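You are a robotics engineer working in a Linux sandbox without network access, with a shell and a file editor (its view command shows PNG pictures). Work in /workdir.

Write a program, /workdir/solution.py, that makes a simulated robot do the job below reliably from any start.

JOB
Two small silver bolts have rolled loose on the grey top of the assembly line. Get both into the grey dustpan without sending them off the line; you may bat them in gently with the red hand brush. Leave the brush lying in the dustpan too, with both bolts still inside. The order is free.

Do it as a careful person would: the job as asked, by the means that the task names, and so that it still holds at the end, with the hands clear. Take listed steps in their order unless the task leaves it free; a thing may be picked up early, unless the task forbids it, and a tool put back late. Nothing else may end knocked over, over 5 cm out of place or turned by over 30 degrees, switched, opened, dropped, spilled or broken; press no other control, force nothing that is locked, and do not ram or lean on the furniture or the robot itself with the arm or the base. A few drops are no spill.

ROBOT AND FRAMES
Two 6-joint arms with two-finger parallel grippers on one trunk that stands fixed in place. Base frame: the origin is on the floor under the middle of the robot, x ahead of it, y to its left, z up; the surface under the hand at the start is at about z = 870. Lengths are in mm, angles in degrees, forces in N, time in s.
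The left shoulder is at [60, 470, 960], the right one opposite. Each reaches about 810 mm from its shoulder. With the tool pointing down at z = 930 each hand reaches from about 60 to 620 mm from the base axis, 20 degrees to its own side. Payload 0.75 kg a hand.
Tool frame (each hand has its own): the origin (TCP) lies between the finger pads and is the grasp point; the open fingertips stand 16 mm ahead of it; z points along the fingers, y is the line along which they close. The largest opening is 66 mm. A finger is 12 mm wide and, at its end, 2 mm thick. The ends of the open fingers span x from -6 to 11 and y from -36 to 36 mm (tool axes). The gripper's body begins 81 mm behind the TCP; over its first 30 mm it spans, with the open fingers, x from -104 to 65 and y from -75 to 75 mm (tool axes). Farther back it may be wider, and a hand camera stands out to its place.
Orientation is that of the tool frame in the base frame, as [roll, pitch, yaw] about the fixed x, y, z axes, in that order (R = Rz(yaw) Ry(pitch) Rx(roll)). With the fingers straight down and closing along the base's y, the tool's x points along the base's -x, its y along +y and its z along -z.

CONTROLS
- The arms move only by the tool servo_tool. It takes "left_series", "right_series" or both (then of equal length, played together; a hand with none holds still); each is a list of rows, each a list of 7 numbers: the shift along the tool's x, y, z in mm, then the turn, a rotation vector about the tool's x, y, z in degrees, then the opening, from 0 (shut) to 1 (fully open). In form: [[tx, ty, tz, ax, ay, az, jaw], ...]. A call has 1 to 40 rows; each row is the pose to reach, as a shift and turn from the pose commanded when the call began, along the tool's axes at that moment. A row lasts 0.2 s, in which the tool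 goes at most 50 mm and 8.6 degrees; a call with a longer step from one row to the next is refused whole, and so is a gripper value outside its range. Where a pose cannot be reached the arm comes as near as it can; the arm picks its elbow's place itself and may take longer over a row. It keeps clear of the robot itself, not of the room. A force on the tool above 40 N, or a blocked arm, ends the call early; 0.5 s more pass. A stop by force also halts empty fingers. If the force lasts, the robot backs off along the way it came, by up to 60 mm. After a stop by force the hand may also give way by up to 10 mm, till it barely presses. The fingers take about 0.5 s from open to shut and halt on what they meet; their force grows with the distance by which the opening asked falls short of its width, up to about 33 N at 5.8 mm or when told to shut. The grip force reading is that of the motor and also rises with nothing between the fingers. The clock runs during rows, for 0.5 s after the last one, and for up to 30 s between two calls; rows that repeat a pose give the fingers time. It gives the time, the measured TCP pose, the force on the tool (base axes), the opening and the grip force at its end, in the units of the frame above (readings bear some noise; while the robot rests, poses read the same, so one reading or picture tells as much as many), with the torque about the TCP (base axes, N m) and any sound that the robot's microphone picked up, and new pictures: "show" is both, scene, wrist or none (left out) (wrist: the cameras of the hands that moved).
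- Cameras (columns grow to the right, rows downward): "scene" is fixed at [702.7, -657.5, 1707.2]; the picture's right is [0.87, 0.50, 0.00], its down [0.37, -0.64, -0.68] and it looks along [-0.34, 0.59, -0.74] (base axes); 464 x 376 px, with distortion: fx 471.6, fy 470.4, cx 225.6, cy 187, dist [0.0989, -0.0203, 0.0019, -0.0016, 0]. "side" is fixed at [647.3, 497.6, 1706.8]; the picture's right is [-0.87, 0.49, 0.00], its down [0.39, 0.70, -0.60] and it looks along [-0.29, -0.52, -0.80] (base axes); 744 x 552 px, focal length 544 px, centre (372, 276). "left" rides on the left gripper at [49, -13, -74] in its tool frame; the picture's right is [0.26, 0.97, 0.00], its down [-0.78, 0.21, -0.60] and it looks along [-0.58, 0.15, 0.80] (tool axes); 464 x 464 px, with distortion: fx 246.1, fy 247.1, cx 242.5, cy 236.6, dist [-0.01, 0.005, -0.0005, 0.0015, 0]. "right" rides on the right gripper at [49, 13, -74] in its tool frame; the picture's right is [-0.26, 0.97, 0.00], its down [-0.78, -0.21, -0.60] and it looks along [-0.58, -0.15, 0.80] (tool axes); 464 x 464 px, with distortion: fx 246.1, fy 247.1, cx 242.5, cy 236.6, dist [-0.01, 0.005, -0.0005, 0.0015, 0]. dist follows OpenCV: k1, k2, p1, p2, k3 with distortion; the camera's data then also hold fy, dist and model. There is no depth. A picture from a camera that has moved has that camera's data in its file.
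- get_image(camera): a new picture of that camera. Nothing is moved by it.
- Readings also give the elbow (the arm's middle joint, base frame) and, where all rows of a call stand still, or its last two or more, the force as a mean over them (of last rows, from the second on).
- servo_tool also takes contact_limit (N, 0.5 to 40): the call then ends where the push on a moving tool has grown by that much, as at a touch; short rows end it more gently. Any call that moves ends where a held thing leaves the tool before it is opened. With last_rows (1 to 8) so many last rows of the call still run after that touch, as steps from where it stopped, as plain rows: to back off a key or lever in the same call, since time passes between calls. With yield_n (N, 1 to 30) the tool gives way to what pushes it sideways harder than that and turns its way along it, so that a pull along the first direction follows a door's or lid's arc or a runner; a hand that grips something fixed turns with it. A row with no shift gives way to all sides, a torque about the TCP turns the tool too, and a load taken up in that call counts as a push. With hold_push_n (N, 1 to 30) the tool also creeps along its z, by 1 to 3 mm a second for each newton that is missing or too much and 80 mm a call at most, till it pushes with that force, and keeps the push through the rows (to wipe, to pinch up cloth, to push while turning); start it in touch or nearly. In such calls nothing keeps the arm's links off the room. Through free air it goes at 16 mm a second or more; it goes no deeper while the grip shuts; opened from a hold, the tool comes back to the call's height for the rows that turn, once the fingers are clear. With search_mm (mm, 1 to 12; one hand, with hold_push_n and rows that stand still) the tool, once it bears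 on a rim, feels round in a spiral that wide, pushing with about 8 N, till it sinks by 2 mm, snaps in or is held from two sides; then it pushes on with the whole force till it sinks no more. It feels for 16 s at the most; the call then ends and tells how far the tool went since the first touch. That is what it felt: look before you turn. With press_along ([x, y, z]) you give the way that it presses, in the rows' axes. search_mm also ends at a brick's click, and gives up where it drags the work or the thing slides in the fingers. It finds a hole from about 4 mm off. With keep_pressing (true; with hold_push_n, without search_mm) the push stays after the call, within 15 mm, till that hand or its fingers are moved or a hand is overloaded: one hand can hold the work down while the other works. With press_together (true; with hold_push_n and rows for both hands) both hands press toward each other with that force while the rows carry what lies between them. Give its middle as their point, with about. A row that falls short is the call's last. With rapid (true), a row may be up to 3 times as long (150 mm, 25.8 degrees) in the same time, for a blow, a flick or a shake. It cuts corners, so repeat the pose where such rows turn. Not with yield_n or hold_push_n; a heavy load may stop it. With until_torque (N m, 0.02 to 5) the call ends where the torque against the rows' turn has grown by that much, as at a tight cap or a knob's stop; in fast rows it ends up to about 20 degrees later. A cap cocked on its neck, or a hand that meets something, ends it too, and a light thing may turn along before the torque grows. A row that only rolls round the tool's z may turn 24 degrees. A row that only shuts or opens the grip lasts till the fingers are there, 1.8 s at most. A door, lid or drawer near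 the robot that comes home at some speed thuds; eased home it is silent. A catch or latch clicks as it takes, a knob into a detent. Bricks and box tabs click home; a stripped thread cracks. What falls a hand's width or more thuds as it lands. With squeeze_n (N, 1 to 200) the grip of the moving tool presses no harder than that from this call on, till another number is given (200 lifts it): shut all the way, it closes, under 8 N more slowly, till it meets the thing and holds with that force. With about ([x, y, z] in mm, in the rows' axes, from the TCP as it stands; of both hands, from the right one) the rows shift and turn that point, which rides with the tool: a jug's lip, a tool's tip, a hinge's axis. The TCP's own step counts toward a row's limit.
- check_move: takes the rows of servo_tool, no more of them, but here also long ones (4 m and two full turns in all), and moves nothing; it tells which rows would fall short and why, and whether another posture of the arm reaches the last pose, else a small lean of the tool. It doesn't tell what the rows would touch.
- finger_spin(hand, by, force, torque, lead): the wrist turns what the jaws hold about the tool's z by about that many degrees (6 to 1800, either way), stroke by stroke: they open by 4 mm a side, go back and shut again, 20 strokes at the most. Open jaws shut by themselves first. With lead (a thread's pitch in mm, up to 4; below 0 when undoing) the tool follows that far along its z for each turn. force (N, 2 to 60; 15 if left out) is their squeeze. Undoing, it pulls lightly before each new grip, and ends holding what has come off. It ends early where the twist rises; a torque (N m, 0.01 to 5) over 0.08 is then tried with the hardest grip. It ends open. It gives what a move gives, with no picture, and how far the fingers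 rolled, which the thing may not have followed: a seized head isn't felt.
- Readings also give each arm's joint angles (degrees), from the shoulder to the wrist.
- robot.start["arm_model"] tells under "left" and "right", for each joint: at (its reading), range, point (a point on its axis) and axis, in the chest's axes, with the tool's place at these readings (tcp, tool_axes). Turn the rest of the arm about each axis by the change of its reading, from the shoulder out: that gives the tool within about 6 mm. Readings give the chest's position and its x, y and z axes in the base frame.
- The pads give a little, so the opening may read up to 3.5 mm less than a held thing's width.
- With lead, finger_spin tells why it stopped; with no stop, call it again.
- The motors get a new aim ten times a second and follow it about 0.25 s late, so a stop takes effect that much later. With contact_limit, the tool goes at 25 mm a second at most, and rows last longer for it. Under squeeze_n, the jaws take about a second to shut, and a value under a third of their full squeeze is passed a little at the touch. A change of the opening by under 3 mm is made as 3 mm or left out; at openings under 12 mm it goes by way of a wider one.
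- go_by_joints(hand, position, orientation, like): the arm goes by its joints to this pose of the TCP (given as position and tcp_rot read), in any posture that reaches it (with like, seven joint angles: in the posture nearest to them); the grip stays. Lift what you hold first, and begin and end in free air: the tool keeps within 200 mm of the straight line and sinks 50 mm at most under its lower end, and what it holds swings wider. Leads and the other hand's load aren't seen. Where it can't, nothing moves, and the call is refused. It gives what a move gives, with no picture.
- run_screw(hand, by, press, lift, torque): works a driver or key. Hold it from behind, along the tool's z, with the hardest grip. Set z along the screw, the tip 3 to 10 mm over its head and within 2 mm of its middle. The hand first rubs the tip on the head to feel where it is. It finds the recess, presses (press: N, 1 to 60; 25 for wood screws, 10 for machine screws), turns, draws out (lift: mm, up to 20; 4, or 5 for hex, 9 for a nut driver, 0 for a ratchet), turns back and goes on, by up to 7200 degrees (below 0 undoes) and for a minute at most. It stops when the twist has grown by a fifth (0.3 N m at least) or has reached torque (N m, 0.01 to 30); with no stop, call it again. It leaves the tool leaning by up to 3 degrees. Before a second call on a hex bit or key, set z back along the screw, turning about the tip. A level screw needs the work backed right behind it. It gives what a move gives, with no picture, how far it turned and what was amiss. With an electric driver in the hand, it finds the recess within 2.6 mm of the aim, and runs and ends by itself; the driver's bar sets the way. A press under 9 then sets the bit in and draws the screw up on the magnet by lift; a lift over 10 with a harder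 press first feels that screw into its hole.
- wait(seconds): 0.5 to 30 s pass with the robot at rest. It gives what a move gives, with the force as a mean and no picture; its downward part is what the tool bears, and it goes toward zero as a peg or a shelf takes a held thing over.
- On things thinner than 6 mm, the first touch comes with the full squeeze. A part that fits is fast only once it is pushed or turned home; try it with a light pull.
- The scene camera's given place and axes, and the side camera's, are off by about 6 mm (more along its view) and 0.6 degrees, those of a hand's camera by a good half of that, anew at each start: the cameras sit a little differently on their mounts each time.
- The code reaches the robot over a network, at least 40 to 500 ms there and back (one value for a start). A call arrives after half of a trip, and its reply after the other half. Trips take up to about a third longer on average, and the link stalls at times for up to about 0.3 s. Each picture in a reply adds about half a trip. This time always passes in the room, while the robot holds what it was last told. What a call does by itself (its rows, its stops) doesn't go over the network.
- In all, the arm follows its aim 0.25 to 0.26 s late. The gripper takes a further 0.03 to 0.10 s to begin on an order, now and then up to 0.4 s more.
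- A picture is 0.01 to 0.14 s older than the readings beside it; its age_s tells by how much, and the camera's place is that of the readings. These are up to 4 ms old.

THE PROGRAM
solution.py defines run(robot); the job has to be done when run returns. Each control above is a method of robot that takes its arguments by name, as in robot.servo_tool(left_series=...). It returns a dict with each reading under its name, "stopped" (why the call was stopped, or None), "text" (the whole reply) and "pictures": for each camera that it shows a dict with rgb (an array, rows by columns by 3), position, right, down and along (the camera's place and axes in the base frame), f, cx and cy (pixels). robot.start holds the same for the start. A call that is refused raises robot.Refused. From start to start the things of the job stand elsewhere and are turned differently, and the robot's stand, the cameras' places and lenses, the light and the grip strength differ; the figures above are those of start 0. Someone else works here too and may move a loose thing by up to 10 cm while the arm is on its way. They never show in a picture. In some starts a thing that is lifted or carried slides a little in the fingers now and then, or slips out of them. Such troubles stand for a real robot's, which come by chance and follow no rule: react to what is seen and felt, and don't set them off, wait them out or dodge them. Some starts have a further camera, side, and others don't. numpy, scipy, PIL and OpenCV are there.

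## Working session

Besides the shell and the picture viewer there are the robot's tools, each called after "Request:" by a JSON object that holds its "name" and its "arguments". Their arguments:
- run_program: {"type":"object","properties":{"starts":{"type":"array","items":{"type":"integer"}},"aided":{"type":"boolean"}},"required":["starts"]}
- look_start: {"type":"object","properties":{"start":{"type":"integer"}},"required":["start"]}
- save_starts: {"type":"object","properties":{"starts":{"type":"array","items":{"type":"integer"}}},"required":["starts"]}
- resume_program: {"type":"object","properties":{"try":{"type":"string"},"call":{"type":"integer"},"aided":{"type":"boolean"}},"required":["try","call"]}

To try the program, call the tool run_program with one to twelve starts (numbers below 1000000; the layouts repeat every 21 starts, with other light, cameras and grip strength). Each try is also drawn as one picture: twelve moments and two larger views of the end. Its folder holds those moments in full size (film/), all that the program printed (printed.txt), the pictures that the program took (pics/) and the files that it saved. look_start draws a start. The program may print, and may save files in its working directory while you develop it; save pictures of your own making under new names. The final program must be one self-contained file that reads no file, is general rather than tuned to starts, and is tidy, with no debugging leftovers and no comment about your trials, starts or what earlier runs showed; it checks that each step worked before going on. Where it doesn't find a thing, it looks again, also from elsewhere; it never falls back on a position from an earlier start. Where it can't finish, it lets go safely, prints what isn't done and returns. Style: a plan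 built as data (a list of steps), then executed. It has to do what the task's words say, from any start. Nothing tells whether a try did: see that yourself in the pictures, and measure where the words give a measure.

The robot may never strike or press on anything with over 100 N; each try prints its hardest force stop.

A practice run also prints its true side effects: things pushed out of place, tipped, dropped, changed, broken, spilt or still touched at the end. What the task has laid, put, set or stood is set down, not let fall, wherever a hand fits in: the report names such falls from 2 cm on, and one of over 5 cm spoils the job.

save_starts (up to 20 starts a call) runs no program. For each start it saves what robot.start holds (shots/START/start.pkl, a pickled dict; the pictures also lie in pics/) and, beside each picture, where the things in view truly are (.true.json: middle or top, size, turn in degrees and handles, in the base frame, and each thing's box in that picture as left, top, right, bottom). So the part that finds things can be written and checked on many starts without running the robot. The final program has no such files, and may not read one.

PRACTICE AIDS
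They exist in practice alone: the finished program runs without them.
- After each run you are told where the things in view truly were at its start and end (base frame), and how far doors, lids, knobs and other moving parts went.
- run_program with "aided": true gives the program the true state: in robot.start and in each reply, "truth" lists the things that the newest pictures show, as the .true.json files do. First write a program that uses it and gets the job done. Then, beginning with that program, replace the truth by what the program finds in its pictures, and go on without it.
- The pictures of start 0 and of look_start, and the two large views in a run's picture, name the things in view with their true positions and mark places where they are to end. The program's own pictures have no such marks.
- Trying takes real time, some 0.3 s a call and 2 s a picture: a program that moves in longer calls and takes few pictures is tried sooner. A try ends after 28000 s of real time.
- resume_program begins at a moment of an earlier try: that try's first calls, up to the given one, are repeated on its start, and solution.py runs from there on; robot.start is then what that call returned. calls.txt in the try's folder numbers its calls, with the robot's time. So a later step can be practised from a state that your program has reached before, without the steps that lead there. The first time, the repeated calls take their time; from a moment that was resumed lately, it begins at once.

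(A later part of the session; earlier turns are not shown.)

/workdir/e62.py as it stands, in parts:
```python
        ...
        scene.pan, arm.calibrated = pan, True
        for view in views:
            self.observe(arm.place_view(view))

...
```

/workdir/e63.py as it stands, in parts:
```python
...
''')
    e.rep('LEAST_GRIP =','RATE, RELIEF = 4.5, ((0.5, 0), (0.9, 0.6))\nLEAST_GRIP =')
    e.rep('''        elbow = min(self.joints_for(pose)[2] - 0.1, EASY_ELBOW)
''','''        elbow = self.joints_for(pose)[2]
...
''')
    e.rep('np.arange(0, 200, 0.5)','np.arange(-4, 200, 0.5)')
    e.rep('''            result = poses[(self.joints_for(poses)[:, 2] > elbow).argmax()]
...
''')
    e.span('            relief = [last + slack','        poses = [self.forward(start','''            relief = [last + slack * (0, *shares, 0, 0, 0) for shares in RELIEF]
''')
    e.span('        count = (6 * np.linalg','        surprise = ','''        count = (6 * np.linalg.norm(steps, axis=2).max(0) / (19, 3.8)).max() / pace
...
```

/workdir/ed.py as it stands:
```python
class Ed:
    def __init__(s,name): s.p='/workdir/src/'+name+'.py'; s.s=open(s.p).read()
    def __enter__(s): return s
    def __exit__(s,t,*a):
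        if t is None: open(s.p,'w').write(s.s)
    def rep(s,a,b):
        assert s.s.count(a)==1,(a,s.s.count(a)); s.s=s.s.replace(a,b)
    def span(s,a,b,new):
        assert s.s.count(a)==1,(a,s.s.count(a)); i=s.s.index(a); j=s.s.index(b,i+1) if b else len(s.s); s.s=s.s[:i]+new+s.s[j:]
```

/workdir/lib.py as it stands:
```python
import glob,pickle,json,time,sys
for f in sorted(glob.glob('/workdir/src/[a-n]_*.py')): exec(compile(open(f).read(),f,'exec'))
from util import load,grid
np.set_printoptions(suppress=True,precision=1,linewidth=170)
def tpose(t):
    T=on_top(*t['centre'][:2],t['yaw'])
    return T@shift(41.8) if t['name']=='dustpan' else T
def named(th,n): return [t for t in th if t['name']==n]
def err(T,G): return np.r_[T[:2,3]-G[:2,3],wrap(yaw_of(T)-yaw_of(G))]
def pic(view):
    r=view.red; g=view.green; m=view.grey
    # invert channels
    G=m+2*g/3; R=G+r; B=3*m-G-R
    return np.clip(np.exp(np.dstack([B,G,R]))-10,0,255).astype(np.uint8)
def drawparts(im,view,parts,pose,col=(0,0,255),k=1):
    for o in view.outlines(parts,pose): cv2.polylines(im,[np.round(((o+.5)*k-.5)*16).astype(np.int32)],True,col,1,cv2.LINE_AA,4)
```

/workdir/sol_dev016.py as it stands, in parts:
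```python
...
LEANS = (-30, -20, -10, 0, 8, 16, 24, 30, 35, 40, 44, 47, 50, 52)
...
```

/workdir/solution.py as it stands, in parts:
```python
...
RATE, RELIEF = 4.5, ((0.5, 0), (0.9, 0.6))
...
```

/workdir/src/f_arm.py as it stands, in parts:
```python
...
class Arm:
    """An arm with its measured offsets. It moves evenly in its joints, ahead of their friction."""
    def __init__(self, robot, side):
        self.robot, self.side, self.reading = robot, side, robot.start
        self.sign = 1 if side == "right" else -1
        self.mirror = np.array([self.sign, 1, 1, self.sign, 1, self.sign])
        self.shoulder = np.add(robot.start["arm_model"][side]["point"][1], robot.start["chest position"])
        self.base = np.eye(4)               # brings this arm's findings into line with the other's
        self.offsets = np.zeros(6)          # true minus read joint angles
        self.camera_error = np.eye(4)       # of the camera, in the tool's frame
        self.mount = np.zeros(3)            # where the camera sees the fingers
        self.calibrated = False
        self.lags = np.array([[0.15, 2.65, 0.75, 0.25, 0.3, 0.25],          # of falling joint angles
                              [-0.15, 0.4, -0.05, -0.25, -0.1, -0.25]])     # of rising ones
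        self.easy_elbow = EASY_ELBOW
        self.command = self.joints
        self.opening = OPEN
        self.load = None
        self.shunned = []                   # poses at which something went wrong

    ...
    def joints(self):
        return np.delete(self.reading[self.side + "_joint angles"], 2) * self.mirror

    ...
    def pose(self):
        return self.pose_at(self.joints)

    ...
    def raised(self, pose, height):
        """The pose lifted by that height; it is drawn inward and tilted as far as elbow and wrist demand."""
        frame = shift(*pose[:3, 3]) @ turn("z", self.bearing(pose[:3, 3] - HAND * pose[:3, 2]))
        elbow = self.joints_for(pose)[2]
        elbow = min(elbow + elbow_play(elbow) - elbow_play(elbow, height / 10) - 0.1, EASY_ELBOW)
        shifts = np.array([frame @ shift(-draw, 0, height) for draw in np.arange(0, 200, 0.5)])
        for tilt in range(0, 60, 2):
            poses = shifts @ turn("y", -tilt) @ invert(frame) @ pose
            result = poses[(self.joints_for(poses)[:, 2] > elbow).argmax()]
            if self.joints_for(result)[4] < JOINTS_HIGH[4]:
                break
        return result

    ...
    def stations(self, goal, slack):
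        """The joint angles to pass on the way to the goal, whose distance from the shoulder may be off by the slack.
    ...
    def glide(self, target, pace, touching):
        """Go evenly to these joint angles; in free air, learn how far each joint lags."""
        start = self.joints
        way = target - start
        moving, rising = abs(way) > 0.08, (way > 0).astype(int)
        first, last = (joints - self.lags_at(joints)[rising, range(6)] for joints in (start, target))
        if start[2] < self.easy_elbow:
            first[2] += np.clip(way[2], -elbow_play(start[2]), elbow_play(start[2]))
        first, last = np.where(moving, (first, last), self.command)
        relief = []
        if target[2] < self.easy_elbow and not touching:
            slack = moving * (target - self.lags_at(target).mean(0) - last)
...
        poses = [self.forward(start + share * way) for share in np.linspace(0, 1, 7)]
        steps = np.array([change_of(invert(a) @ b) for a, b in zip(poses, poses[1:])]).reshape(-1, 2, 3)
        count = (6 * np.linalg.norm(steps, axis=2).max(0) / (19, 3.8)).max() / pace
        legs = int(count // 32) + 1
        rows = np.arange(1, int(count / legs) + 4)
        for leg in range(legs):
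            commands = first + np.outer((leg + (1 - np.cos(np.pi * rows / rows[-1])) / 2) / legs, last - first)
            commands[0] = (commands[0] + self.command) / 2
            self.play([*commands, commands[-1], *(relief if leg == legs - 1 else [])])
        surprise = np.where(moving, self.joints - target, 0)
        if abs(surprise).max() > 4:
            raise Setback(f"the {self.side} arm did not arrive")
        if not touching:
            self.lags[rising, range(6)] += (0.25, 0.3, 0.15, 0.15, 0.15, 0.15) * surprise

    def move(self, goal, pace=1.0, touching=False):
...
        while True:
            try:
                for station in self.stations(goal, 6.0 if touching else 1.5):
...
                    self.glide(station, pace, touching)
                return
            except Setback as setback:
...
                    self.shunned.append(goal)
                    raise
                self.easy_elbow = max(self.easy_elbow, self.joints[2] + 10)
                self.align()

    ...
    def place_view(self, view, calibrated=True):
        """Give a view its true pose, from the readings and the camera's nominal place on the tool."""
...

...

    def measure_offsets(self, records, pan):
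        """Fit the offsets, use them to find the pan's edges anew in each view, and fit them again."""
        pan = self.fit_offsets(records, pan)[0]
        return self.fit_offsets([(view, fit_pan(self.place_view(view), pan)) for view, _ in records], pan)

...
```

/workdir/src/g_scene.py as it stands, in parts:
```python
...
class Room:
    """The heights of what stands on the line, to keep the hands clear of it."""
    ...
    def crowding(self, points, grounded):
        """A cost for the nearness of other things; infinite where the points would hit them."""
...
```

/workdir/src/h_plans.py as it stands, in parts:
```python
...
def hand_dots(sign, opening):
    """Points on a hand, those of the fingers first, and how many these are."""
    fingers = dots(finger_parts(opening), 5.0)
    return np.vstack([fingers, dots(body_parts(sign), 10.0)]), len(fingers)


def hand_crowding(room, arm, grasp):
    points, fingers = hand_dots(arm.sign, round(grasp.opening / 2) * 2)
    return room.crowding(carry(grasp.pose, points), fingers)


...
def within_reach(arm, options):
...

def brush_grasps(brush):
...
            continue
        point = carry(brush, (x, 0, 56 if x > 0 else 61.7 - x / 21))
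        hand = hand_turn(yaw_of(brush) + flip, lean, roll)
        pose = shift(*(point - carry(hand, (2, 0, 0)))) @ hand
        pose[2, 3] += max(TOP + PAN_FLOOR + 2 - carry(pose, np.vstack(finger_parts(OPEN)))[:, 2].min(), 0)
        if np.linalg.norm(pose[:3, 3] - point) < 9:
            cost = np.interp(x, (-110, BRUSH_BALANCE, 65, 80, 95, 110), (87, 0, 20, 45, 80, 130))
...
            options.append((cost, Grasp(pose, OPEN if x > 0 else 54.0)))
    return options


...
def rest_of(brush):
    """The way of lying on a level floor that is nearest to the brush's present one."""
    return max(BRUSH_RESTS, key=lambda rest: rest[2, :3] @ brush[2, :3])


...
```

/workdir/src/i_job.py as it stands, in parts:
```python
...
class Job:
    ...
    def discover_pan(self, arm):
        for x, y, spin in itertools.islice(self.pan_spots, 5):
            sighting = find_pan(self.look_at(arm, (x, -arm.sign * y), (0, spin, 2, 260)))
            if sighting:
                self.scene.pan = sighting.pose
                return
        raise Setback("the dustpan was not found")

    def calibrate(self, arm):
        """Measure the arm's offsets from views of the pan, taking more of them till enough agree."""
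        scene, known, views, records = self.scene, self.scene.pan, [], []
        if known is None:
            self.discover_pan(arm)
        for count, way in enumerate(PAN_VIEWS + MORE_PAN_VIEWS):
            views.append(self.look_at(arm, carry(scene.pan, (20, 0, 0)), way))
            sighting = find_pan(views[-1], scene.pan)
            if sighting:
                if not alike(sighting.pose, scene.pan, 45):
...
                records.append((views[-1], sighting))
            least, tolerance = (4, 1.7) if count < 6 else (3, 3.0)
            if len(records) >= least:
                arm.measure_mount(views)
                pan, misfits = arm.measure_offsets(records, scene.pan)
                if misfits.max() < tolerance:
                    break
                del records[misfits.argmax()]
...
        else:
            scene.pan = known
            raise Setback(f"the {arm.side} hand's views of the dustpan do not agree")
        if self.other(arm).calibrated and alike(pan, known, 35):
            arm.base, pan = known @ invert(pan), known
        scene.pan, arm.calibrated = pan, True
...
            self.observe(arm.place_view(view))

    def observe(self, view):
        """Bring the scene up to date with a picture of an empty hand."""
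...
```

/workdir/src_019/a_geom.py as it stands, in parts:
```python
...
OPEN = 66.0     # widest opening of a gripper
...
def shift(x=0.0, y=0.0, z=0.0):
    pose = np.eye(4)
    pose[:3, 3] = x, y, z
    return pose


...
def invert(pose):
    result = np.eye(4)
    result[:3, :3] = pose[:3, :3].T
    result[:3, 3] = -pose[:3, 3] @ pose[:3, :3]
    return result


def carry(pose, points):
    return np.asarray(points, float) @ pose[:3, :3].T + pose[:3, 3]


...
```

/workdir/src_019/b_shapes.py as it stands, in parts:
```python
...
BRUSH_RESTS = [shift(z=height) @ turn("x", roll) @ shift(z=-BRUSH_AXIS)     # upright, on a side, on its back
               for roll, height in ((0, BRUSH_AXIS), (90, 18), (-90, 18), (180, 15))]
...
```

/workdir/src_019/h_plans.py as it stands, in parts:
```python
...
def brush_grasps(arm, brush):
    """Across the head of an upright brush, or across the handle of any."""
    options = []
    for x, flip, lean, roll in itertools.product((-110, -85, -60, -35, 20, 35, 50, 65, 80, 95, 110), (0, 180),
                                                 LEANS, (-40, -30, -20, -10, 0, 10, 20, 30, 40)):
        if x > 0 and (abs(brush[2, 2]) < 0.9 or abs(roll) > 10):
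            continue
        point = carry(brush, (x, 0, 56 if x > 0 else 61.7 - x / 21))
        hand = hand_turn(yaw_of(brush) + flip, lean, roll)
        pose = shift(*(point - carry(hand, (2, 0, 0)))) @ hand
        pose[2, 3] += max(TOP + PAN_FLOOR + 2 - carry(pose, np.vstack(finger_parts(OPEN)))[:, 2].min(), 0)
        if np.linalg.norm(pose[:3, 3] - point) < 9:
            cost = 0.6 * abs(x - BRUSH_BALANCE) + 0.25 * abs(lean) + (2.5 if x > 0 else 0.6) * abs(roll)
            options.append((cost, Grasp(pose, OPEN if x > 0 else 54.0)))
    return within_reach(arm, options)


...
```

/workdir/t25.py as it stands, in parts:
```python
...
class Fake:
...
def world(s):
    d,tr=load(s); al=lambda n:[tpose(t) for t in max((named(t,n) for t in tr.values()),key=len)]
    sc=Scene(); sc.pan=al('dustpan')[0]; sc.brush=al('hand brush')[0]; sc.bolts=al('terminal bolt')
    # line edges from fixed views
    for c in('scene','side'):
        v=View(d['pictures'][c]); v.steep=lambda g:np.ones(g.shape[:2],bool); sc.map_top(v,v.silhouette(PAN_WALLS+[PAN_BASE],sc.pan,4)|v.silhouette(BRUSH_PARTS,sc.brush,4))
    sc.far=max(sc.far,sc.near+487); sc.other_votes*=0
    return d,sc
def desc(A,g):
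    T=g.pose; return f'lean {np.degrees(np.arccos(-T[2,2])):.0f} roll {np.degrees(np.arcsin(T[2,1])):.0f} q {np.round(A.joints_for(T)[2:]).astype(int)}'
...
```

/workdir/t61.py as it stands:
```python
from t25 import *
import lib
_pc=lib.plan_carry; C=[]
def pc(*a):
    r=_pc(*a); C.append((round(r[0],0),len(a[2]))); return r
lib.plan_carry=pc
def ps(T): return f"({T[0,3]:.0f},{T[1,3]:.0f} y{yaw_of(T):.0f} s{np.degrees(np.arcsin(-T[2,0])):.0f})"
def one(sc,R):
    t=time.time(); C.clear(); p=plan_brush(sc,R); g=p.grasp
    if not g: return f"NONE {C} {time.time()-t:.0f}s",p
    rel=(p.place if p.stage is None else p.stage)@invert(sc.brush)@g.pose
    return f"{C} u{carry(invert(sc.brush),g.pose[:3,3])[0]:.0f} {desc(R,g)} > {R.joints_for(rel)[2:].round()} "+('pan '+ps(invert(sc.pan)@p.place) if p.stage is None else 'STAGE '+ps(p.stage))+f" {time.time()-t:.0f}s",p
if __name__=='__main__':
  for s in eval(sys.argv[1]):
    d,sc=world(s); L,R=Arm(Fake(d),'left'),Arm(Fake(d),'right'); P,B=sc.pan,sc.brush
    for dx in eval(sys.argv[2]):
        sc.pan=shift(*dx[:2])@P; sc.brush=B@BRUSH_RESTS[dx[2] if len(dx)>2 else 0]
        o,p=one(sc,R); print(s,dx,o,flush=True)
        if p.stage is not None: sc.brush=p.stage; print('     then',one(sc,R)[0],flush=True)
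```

```bash
cd /workdir
cat > e64.py <<'E'
from ed import Ed
with Ed('f_arm') as e:
    e.rep('RATE, RELIEF = 4.5, ((0.5, 0), (0.9, 0.6))\n','')
    e.rep('/ RATE)','/ 4.5)')
    e.rep('''            relief = [last + slack * (0, *shares, 0, 0, 0) for shares in RELIEF]
''','''            relief = [last + slack * (0, 0.5, 0, 0, 0, 0), last + slack * (0, 0.9, 0.6, 0, 0, 0)]
''')
    e.rep('np.arange(-4, 200, 0.5)','np.arange(0, 200, 0.5)')
    e.span('    def move(self','                    self.shunned','''    def move(self, goal, pace=1.0, touching=False):
        """Go to the pose. Force stops of a half stretched arm are put down to friction: one, or a few on the way up."""
        patience = 4
        while True:
            try:
                for station in self.stations(goal, 6.0 if touching else 1.5):
                    upward = station[1] < self.joints[1]
                    self.glide(station, pace, touching)
                return
            except Setback as setback:
                patience -= 1 if upward else 3
                if patience < 0 or "force on the tool" not in str(setback) or self.joints[2] > 75:
''')
    e.rep('''    def measure_offsets(self''','''    def forget_offsets(self):
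        self.offsets, self.camera_error = np.zeros(6), np.eye(4)

    def measure_offsets(self''')
with Ed('i_job') as e:
    e.rep('''                    scene.pan = sighting.pose
                records.append''','''                    scene.pan, records = sighting.pose, []
                records.append''')
    e.rep('''                del records[misfits.argmax()]
''','''                del records[misfits.argmax()]
                arm.forget_offsets()
''')
    e.rep('''        for view in views:
            self.observe(arm.place_view(view))''','''        for view, _ in records:
            self.observe(arm.place_view(view))''')
with Ed('h_plans') as e:
    e.span('def brush_grasps(brush)','        point = carry(brush','''def brush_grasps(brush):
    """Across the head of an upright brush, or across the handle of any. A rolled hand would tip an upright one."""
    options, upright = [], rest_of(brush) is BRUSH_RESTS[0]
    for x, flip, lean, roll in itertools.product((-110, -85, -60, -38, 20, 35, 50, 65, 80, 95, 110), (0, 180),
                                                 LEANS, (-30, -20, -10, 0, 10, 20, 30)):
        if x > 0 and (roll or not upright):
            continue
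''')
    e.rep("(2.5 if x > 0 else 0.6) * abs(roll)","(3 if upright else 0.8) * abs(roll)")
E
python3 e64.py; python3 t61.py "[6]" "[(0,0),(58,0),(90,20)]"; python3 t61.py "[8,9,3]" "[(0,0),(80,0)]"; cat > t62.py <<'E'
from t61 import *
d,sc=world(6); R=Arm(Fake(d),'right'); B=sc.brush
for dx in ((0,0),(10,10),(-10,-10),(25,10)):
    sc.brush=shift(*dx)@B; room=Room(sc,brush=False); beside=Room(sc); o=[]
    for c,g in sorted(within_reach(R,brush_grasps(sc.brush)),key=lambda x:x[0]):
        p,f=hand_dots(1,OPEN); cr=hand_crowding(room,R,g),beside.crowding(carry(g.pose,p[f:]),0)/2
        if sum(cr)<np.inf: o.append(f"{c:.0f}+{cr[0]}+{cr[1]} u{carry(invert(sc.brush),g.pose[:3,3])[0]:.0f} {desc(R,g)}")
    print(dx); print('\n'.join(o[:6]))
E
python3 t62.py
```

```text
6 (0, 0) [(np.float64(275.0), 415), (np.float64(239.0), 531)] u109 lean 47 roll 0 q [ 34 -44  71  73] > [ 47. -42. 103. 114.] STAGE (504,-220 y120 s0) 3s
     then [(np.float64(137.0), 415)] u-83 lean 35 roll 0 q [  53   32   97 -112] > [ 47.   6.  52. -10.] pan (-24,-12 y48 s0) 4s
6 (58, 0) [(inf, 439), (np.float64(186.0), 521)] u94 lean 52 roll 0 q [ 35 -50  68  76] > [ 49. -47. 103. 114.] STAGE (504,-220 y120 s-0) 4s
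     then [(np.float64(147.0), 439)] u-108 lean 35 roll 0 q [  47   32  100 -112] > [ 46.  11.  53. -19.] pan (-24,-48 y48 s-0) 5s
6 (90, 20) [(inf, 399), (np.float64(174.0), 552)] u94 lean 52 roll 0 q [ 35 -50  68  76] > [ 56. -46. 102. 118.] STAGE (534,-340 y105 s-0) 4s
     then [(np.float64(155.0), 399)] u-109 lean 47 roll 0 q [  54   42  102 -116] > [ 46.  18.  40. -25.] pan (-24,-48 y48 s-0) 5s
8 (0, 0) [(np.float64(111.0), 439)] u-58 lean 40 roll 0 q [89 -4 27  6] > [ 44.  29.  57. -49.] pan (0,-36 y72 s-0) 1s
8 (80, 0) [(np.float64(127.0), 399)] u-83 lean 40 roll 0 q [95 -5 24  7] > [ 47.  10.  46. -15.] pan (-24,-24 y48 s-0) 3s
9 (0, 0) [(np.float64(90.0), 449)] u-36 lean 30 roll 0 q [112  -7  32  13] > [ 45.   7.  59. -13.] pan (24,36 y-108 s0) 1s
9 (80, 0) [(np.float64(113.0), 440)] u-58 lean 40 roll 0 q [125 -20  17  27] > [49.  1. 44. -2.] pan (36,36 y-120 s-0) 1s
3 (0, 0) [(np.float64(60.0), 439)] u33 lean 35 roll 0 q [ 45   9  52 -15] > [ 39.  13.  56. -24.] pan (24,24 y-120 s-0) 1s
3 (80, 0) [(np.float64(112.0), 440)] u79 lean 44 roll 0 q [ 77  21  28 -28] > [ 43.  13.  43. -19.] pan (48,12 y-132 s0) 1s
(0, 0)
116+60+30.0 u94 lean 52 roll 0 q [ 35 -50  68  76]
122+60+30.0 u94 lean 50 roll 0 q [ 32 -47  69  73]
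158+35+7.5 u109 lean 52 roll 0 q [ 40 -51  67  79]
158+35+7.5 u109 lean 50 roll 0 q [ 38 -48  69  77]
166+15+7.5 u109 lean 47 roll 0 q [ 34 -44  71  73]
176+15+3.0 u109 lean 44 roll 0 q [ 29 -41  73  70]
(10, 10)

(-10, -10)
55+0+17.5 u64 lean 52 roll 0 q [ 35 -49  66  74]
61+0+17.5 u64 lean 50 roll 0 q [ 32 -47  67  72]
72+0+3.0 u79 lean 52 roll 0 q [ 41 -51  65  77]
72+0+3.0 u79 lean 50 roll 0 q [ 39 -48  66  75]
79+0+0.0 u79 lean 47 roll 0 q [ 35 -44  69  71]
90+0+0.0 u79 lean 44 roll 0 q [ 30 -40  72  67]
(25, 10)
```

```bash
cd /workdir && ls src && wc -l src/*.py && cat build.sh
```

```text
a_geom.py
b_shapes.py
c_view.py
d_pan.py
e_things.py
f_arm.py
g_scene.py
h_plans.py
i_job.py
x1.py
x2.py
x3.py
x4.py
x5.py
x6.py
x7.py
xbase.py
z_dev.py
  106 src/a_geom.py
   80 src/b_shapes.py
  122 src/c_view.py
  136 src/d_pan.py
  121 src/e_things.py
  294 src/f_arm.py
  137 src/g_scene.py
  202 src/h_plans.py
  464 src/i_job.py
   24 src/x1.py
   27 src/x2.py
   23 src/x3.py
    6 src/x4.py
   21 src/x5.py
    7 src/x6.py
   24 src/x7.py
   48 src/xbase.py
   98 src/z_dev.py
 1940 total
#!/bin/bash
cd /workdir; cat src/[a-n]_*.py > solution.py
[ "$1" = dev ] && cat src/z_dev.py >> solution.py
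python3 -c "exec(open('solution.py').read())" && wc -l solution.py
```

```bash
cd /workdir && cat src/h_plans.py
```

```text
# ---------------------------------------------------------------- planning

BOLT_GRIP = np.array([3.2, 0.0, 12.0])      # where a bolt's middle lies between the pads
BRUSH_BALANCE = 35.0                        # where the brush balances along its length
LEANS = (-30, -20, -10, 0, 8, 16, 24, 30, 35, 40, 44, 47, 50, 52)
BRUSH_DOTS = dots(BRUSH_PARTS)

# How to take the brush, where on the line to set it down for a better hold if at all, and its place in the pan.
BrushPlan = namedtuple("BrushPlan", "grasp stage place")


@functools.lru_cache(maxsize=None)
def hand_dots(sign, opening):
    """Points on a hand, those of the fingers first, and how many these are."""
    fingers = dots(finger_parts(opening), 5.0)
    return np.vstack([fingers, dots(body_parts(sign), 10.0)]), len(fingers)


def hand_crowding(room, arm, grasp):
    points, fingers = hand_dots(arm.sign, round(grasp.opening / 2) * 2)
    return room.crowding(carry(grasp.pose, points), fingers)


def cheapest(options, surcharge):
    """Of (cost, item) pairs, the one whose cost is least with its surcharge; (inf, None) if none will do."""
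    best = np.inf, None
    for cost, item in sorted(options, key=lambda option: option[0]):
        if cost >= best[0]:
            break
        total = cost + surcharge(item)
        if total < best[0]:
            best = total, item
    return best


def within_reach(arm, options):
    if not options:
        return []
    poses = np.array([grasp.pose for _, grasp in options])
    reached, joints = arm.reaches(poses), arm.joints_for(poses)
    strain = (0.1 * abs(joints[:, 3]) + 0.06 * abs(joints[:, 5]) + 0.05 * abs(joints[:, 5] - arm.joints[5])
              + np.interp(joints[:, 2], (29, 38, 47), (27, 5, 0)) + np.maximum(joints[:, 4] - 105, 0))
    for pose in arm.shunned:
        differences = invert(pose) @ poses
        similar = np.trace(differences[:, :3, :3], axis1=1, axis2=2) > 1 + 2 * np.cos(np.radians(15))
        strain += 15 * (similar & (np.linalg.norm(differences[:, :3, 3], axis=1) < 150))
    return [(cost + extra, grasp) for (cost, grasp), extra, fine in zip(options, strain, reached) if fine]


def standing(hand, x, y, height, points):
    """The hand with its bolt grip over (x, y) and the lowest of the points at that height."""
    grip = carry(hand, BOLT_GRIP)
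    return shift(x - grip[0], y - grip[1], TOP + height - carry(hand, points)[:, 2].min()) @ hand


def plan_bolt_grasp(scene, arm, bolt):
    """Across the shank if that can be done, else end to end or askew."""
    floor = PAN_FLOOR if abs(carry(invert(scene.pan), bolt[:3, 3]) - (23, 0, 0)).max() < 110 else 0.0
    options = []
    for angle, lean, roll, spare in itertools.product(np.arange(0, 360, 7.5), LEANS, (-7, 0, 7), (24, 14)):
        skew = abs(wrap(angle, 180))
        opening = 32 * np.sin(np.radians(skew)) + 13 * np.cos(np.radians(skew)) + spare
        pose = standing(hand_turn(yaw_of(bolt) + angle, lean, roll), *bolt[:2, 3], floor, finger_parts(opening)[roll > 0])
        cost = np.interp(skew, (0, 15, 30, 60, 78, 90), (0, 3, 18, 75, 45, 35))
        options.append((cost + 0.3 * abs(lean) + 2 * abs(roll) + 1.5 * (24 - spare), Grasp(pose, opening)))
    room = Room(scene, without_bolt=bolt)
    return cheapest(within_reach(arm, options), lambda grasp: hand_crowding(room, arm, grasp))


def plan_bolt_release(scene, arm, brush_place):
    """Deep in the pan, away from the other bolt and from where the brush is to go."""
    room = Room(scene)
    keep_off = [(bolt[:3, 3], 42) for bolt in scene.stowed_bolts()]
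    if brush_place is not None:
        keep_off += [(point, 52) for point in carry(brush_place, [(x, 0, 0) for x in range(0, 131, 10)])]
    lowest = np.vstack([FINGERTIP, carry(arm.load.held, BOLT_PARTS[0])])
    level = np.degrees(np.arctan2(-arm.load.grasp.pose[2, 0], -arm.load.grasp.pose[2, 2]))
    options = []
    for x, y in itertools.product(range(-60, 51, 10), range(-90, 91, 10)):
        spot = carry(scene.pan, (x, y, 0))
        lack = max([0] + [distance - np.linalg.norm((spot - other)[:2]) for other, distance in keep_off])
        spot_cost = 2 * lack + 0.1 * abs(x + 50) + 0.8 * max(x - 15, 0)
        for heading, lean in itertools.product(range(-90, 91, 15), LEANS[3:]):
            pose = standing(hand_turn(arm.bearing(spot) + heading, lean), *spot[:2], PAN_FLOOR + 2, lowest)
            options += [(spot_cost + 0.1 * lean + 0.35 * abs(lean - level) + price,
                         Grasp(shift(z=drop) @ pose, min(arm.width + 16, OPEN)))
                        for drop, price in ((0, 0), (8, 20), (15, 60), (32, 200))]
    return cheapest(within_reach(arm, options), lambda grasp: hand_crowding(room, arm, grasp))


def brush_grasps(brush):
    """Across the head of an upright brush, or across the handle of any. A rolled hand would tip an upright one."""
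    options, upright = [], rest_of(brush) is BRUSH_RESTS[0]
    for x, flip, lean, roll in itertools.product((-110, -85, -60, -38, 20, 35, 50, 65, 80, 95, 110), (0, 180),
                                                 LEANS, (-30, -20, -10, 0, 10, 20, 30)):
        if x > 0 and (roll or not upright):
            continue
        point = carry(brush, (x, 0, 56 if x > 0 else 61.7 - x / 21))
        hand = hand_turn(yaw_of(brush) + flip, lean, roll)
        pose = shift(*(point - carry(hand, (2, 0, 0)))) @ hand
        pose[2, 3] += max(TOP + PAN_FLOOR + 2 - carry(pose, np.vstack(finger_parts(OPEN)))[:, 2].min(), 0)
        if np.linalg.norm(pose[:3, 3] - point) < 9:
            cost = np.interp(x, (-110, BRUSH_BALANCE, 65, 80, 95, 110), (87, 0, 20, 45, 80, 130))
            cost += 0.25 * abs(lean) + (3 if upright else 0.8) * abs(roll)
            options.append((cost, Grasp(pose, OPEN if x > 0 else 54.0)))
    return options


def likely_droop(hand, brush):
    """The turn about the fingers' closing line by which the brush may come to hang from this hold."""
    lever = np.cross(carry(brush, (BRUSH_BALANCE, 0, BRUSH_AXIS)) - hand[:3, 3], (0, 0, -1)) @ hand[:3, 1]
    return np.sign(lever) * np.interp(abs(lever), (25, 70), (0, 18))


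def brush_places(scene, room, rest):
    """Costs and poses of the brush in the pan: its head on the floor, its middle near the pan's.

    The handle of a brush that is not upright may lie on a wall.
    """
    head, handle = dots(BRISTLES + BRUSH_HEAD), dots(BRUSH_HANDLE)
    foot, places = np.vstack(BRISTLES + BRUSH_HEAD), []
    slants = [(slant, shift(140) @ turn("y", slant) @ shift(-140) @ rest)
              for slant in ((0,) if rest is BRUSH_RESTS[0] else (0, 6, 11, 15, 19))]
    for yaw, x, y in itertools.product(range(0, 360, 12), range(-48, 61, 12), range(-72, 73, 12)):
        spot = scene.pan @ shift(x, y, PAN_FLOOR) @ turn("z", yaw)
        if not scene.in_pan(carry(spot @ rest, foot)).all():
            continue
        end = np.array([x - 23, y]) - 142 * turn("z", yaw)[:2, 0]
        cost = 0.3 * np.hypot(x, y) + 0.6 * max(x - 30, 0) + 0.2 * max((abs(end) - (107, PAN_SIDE)).max(), 0)
        for slant, lying in slants:
            if room.clears(carry(spot @ lying, handle), 2, len(handle)):
                points = carry(spot @ lying, head)
                cost += slant + room.crowding(points, len(head))
                cost += sum(1.5 * max(30 - np.linalg.norm((points - bolt[:3, 3])[:, :2], axis=1).min(), 0)
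                            for bolt in scene.bolts)
                places += [(cost, spot @ lying)] if cost < np.inf else []
                break
    return places


def brush_stages(scene, room, arm, hold, rest):
    """Costs and poses of the brush on the bare line at which it is easy to take with this hold."""
    options = [(0.04 * apart(spot, scene.brush) + 0.08 * abs(wrap(yaw_of(spot) - yaw_of(scene.brush))),
                hold._replace(pose=spot @ shift(z=-TOP) @ hold.pose))
               for spot in itertools.starmap(on_top, itertools.product(
                   np.arange(scene.near + 90, scene.far - 90, 30), -arm.sign * np.arange(100, 420, 30), range(0, 360, 15)))]
    stages = []
    for cost, grasp in within_reach(arm, options):
        stage = grasp.pose @ invert(hold.pose) @ shift(z=TOP) @ rest
        points = carry(stage, BRUSH_DOTS)
        if (cost < 45 and scene.seen_bare(points).mean() > 0.6 and scene.on_line(points - (20, 0, 0)).all()
                and room.clears(points, 25, len(points)) and hand_crowding(room, arm, grasp) == 0):
            stages.append((cost, stage))
    return stages


def rest_of(brush):
    """The way of lying on a level floor that is nearest to the brush's present one."""
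    return max(BRUSH_RESTS, key=lambda rest: rest[2, :3] @ brush[2, :3])


def plan_brush_release(room, arm, places, held, opening):
    """The best pose of a hand that holds the brush like this, to leave it at one of the places."""
    options = [(cost + 15 * (1 + pose[2, 2]), Grasp(pose, opening))
               for cost, pose in ((cost, place @ invert(held)) for cost, place in places)]
    return cheapest(within_reach(arm, options), lambda grasp: hand_crowding(room, arm, grasp))


def plan_carry(scene, arm, places):
    """The cheapest grasp of the brush from which it can be laid at one of the places: cost, grasp and place."""
    room, beside = Room(scene, brush=False), Room(scene)

    def release_for(grasp):
        return plan_brush_release(room, arm, places, invert(grasp.pose) @ scene.brush, grasp.opening)

    def surcharge(grasp):
        points, fingers = hand_dots(arm.sign, OPEN)
        crowding = hand_crowding(room, arm, grasp) + beside.crowding(carry(grasp.pose, points[fingers:]), 0) / 2
        return crowding if crowding == np.inf else crowding + release_for(grasp)[0]

    cost, grasp = cheapest(within_reach(arm, brush_grasps(scene.brush)), surcharge)
    return cost, grasp, grasp and release_for(grasp)[1].pose @ invert(grasp.pose) @ scene.brush


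def plan_brush(scene, arm):
    """Straight into the pan, unless a much better hold can be had by setting the brush down elsewhere first."""
    room, rest = Room(scene, brush=False), rest_of(scene.brush)
    places, lying = brush_places(scene, room, rest), shift(z=TOP) @ rest

    def release_for(hold):
        return plan_brush_release(room, arm, places, invert(hold.pose) @ lying, hold.opening)

    cost, grasp, place = plan_carry(scene, arm, places)
    if cost > 125:
        best, hold = cheapest(brush_grasps(lying), lambda hold: release_for(hold)[0])
        if best + 50 < cost:
            _, first, stage = plan_carry(scene, arm, brush_stages(scene, room, arm, hold, rest))
            if first:
                return BrushPlan(first, stage, release_for(hold)[1].pose @ invert(hold.pose) @ lying)
    return BrushPlan(grasp, None, place)
```

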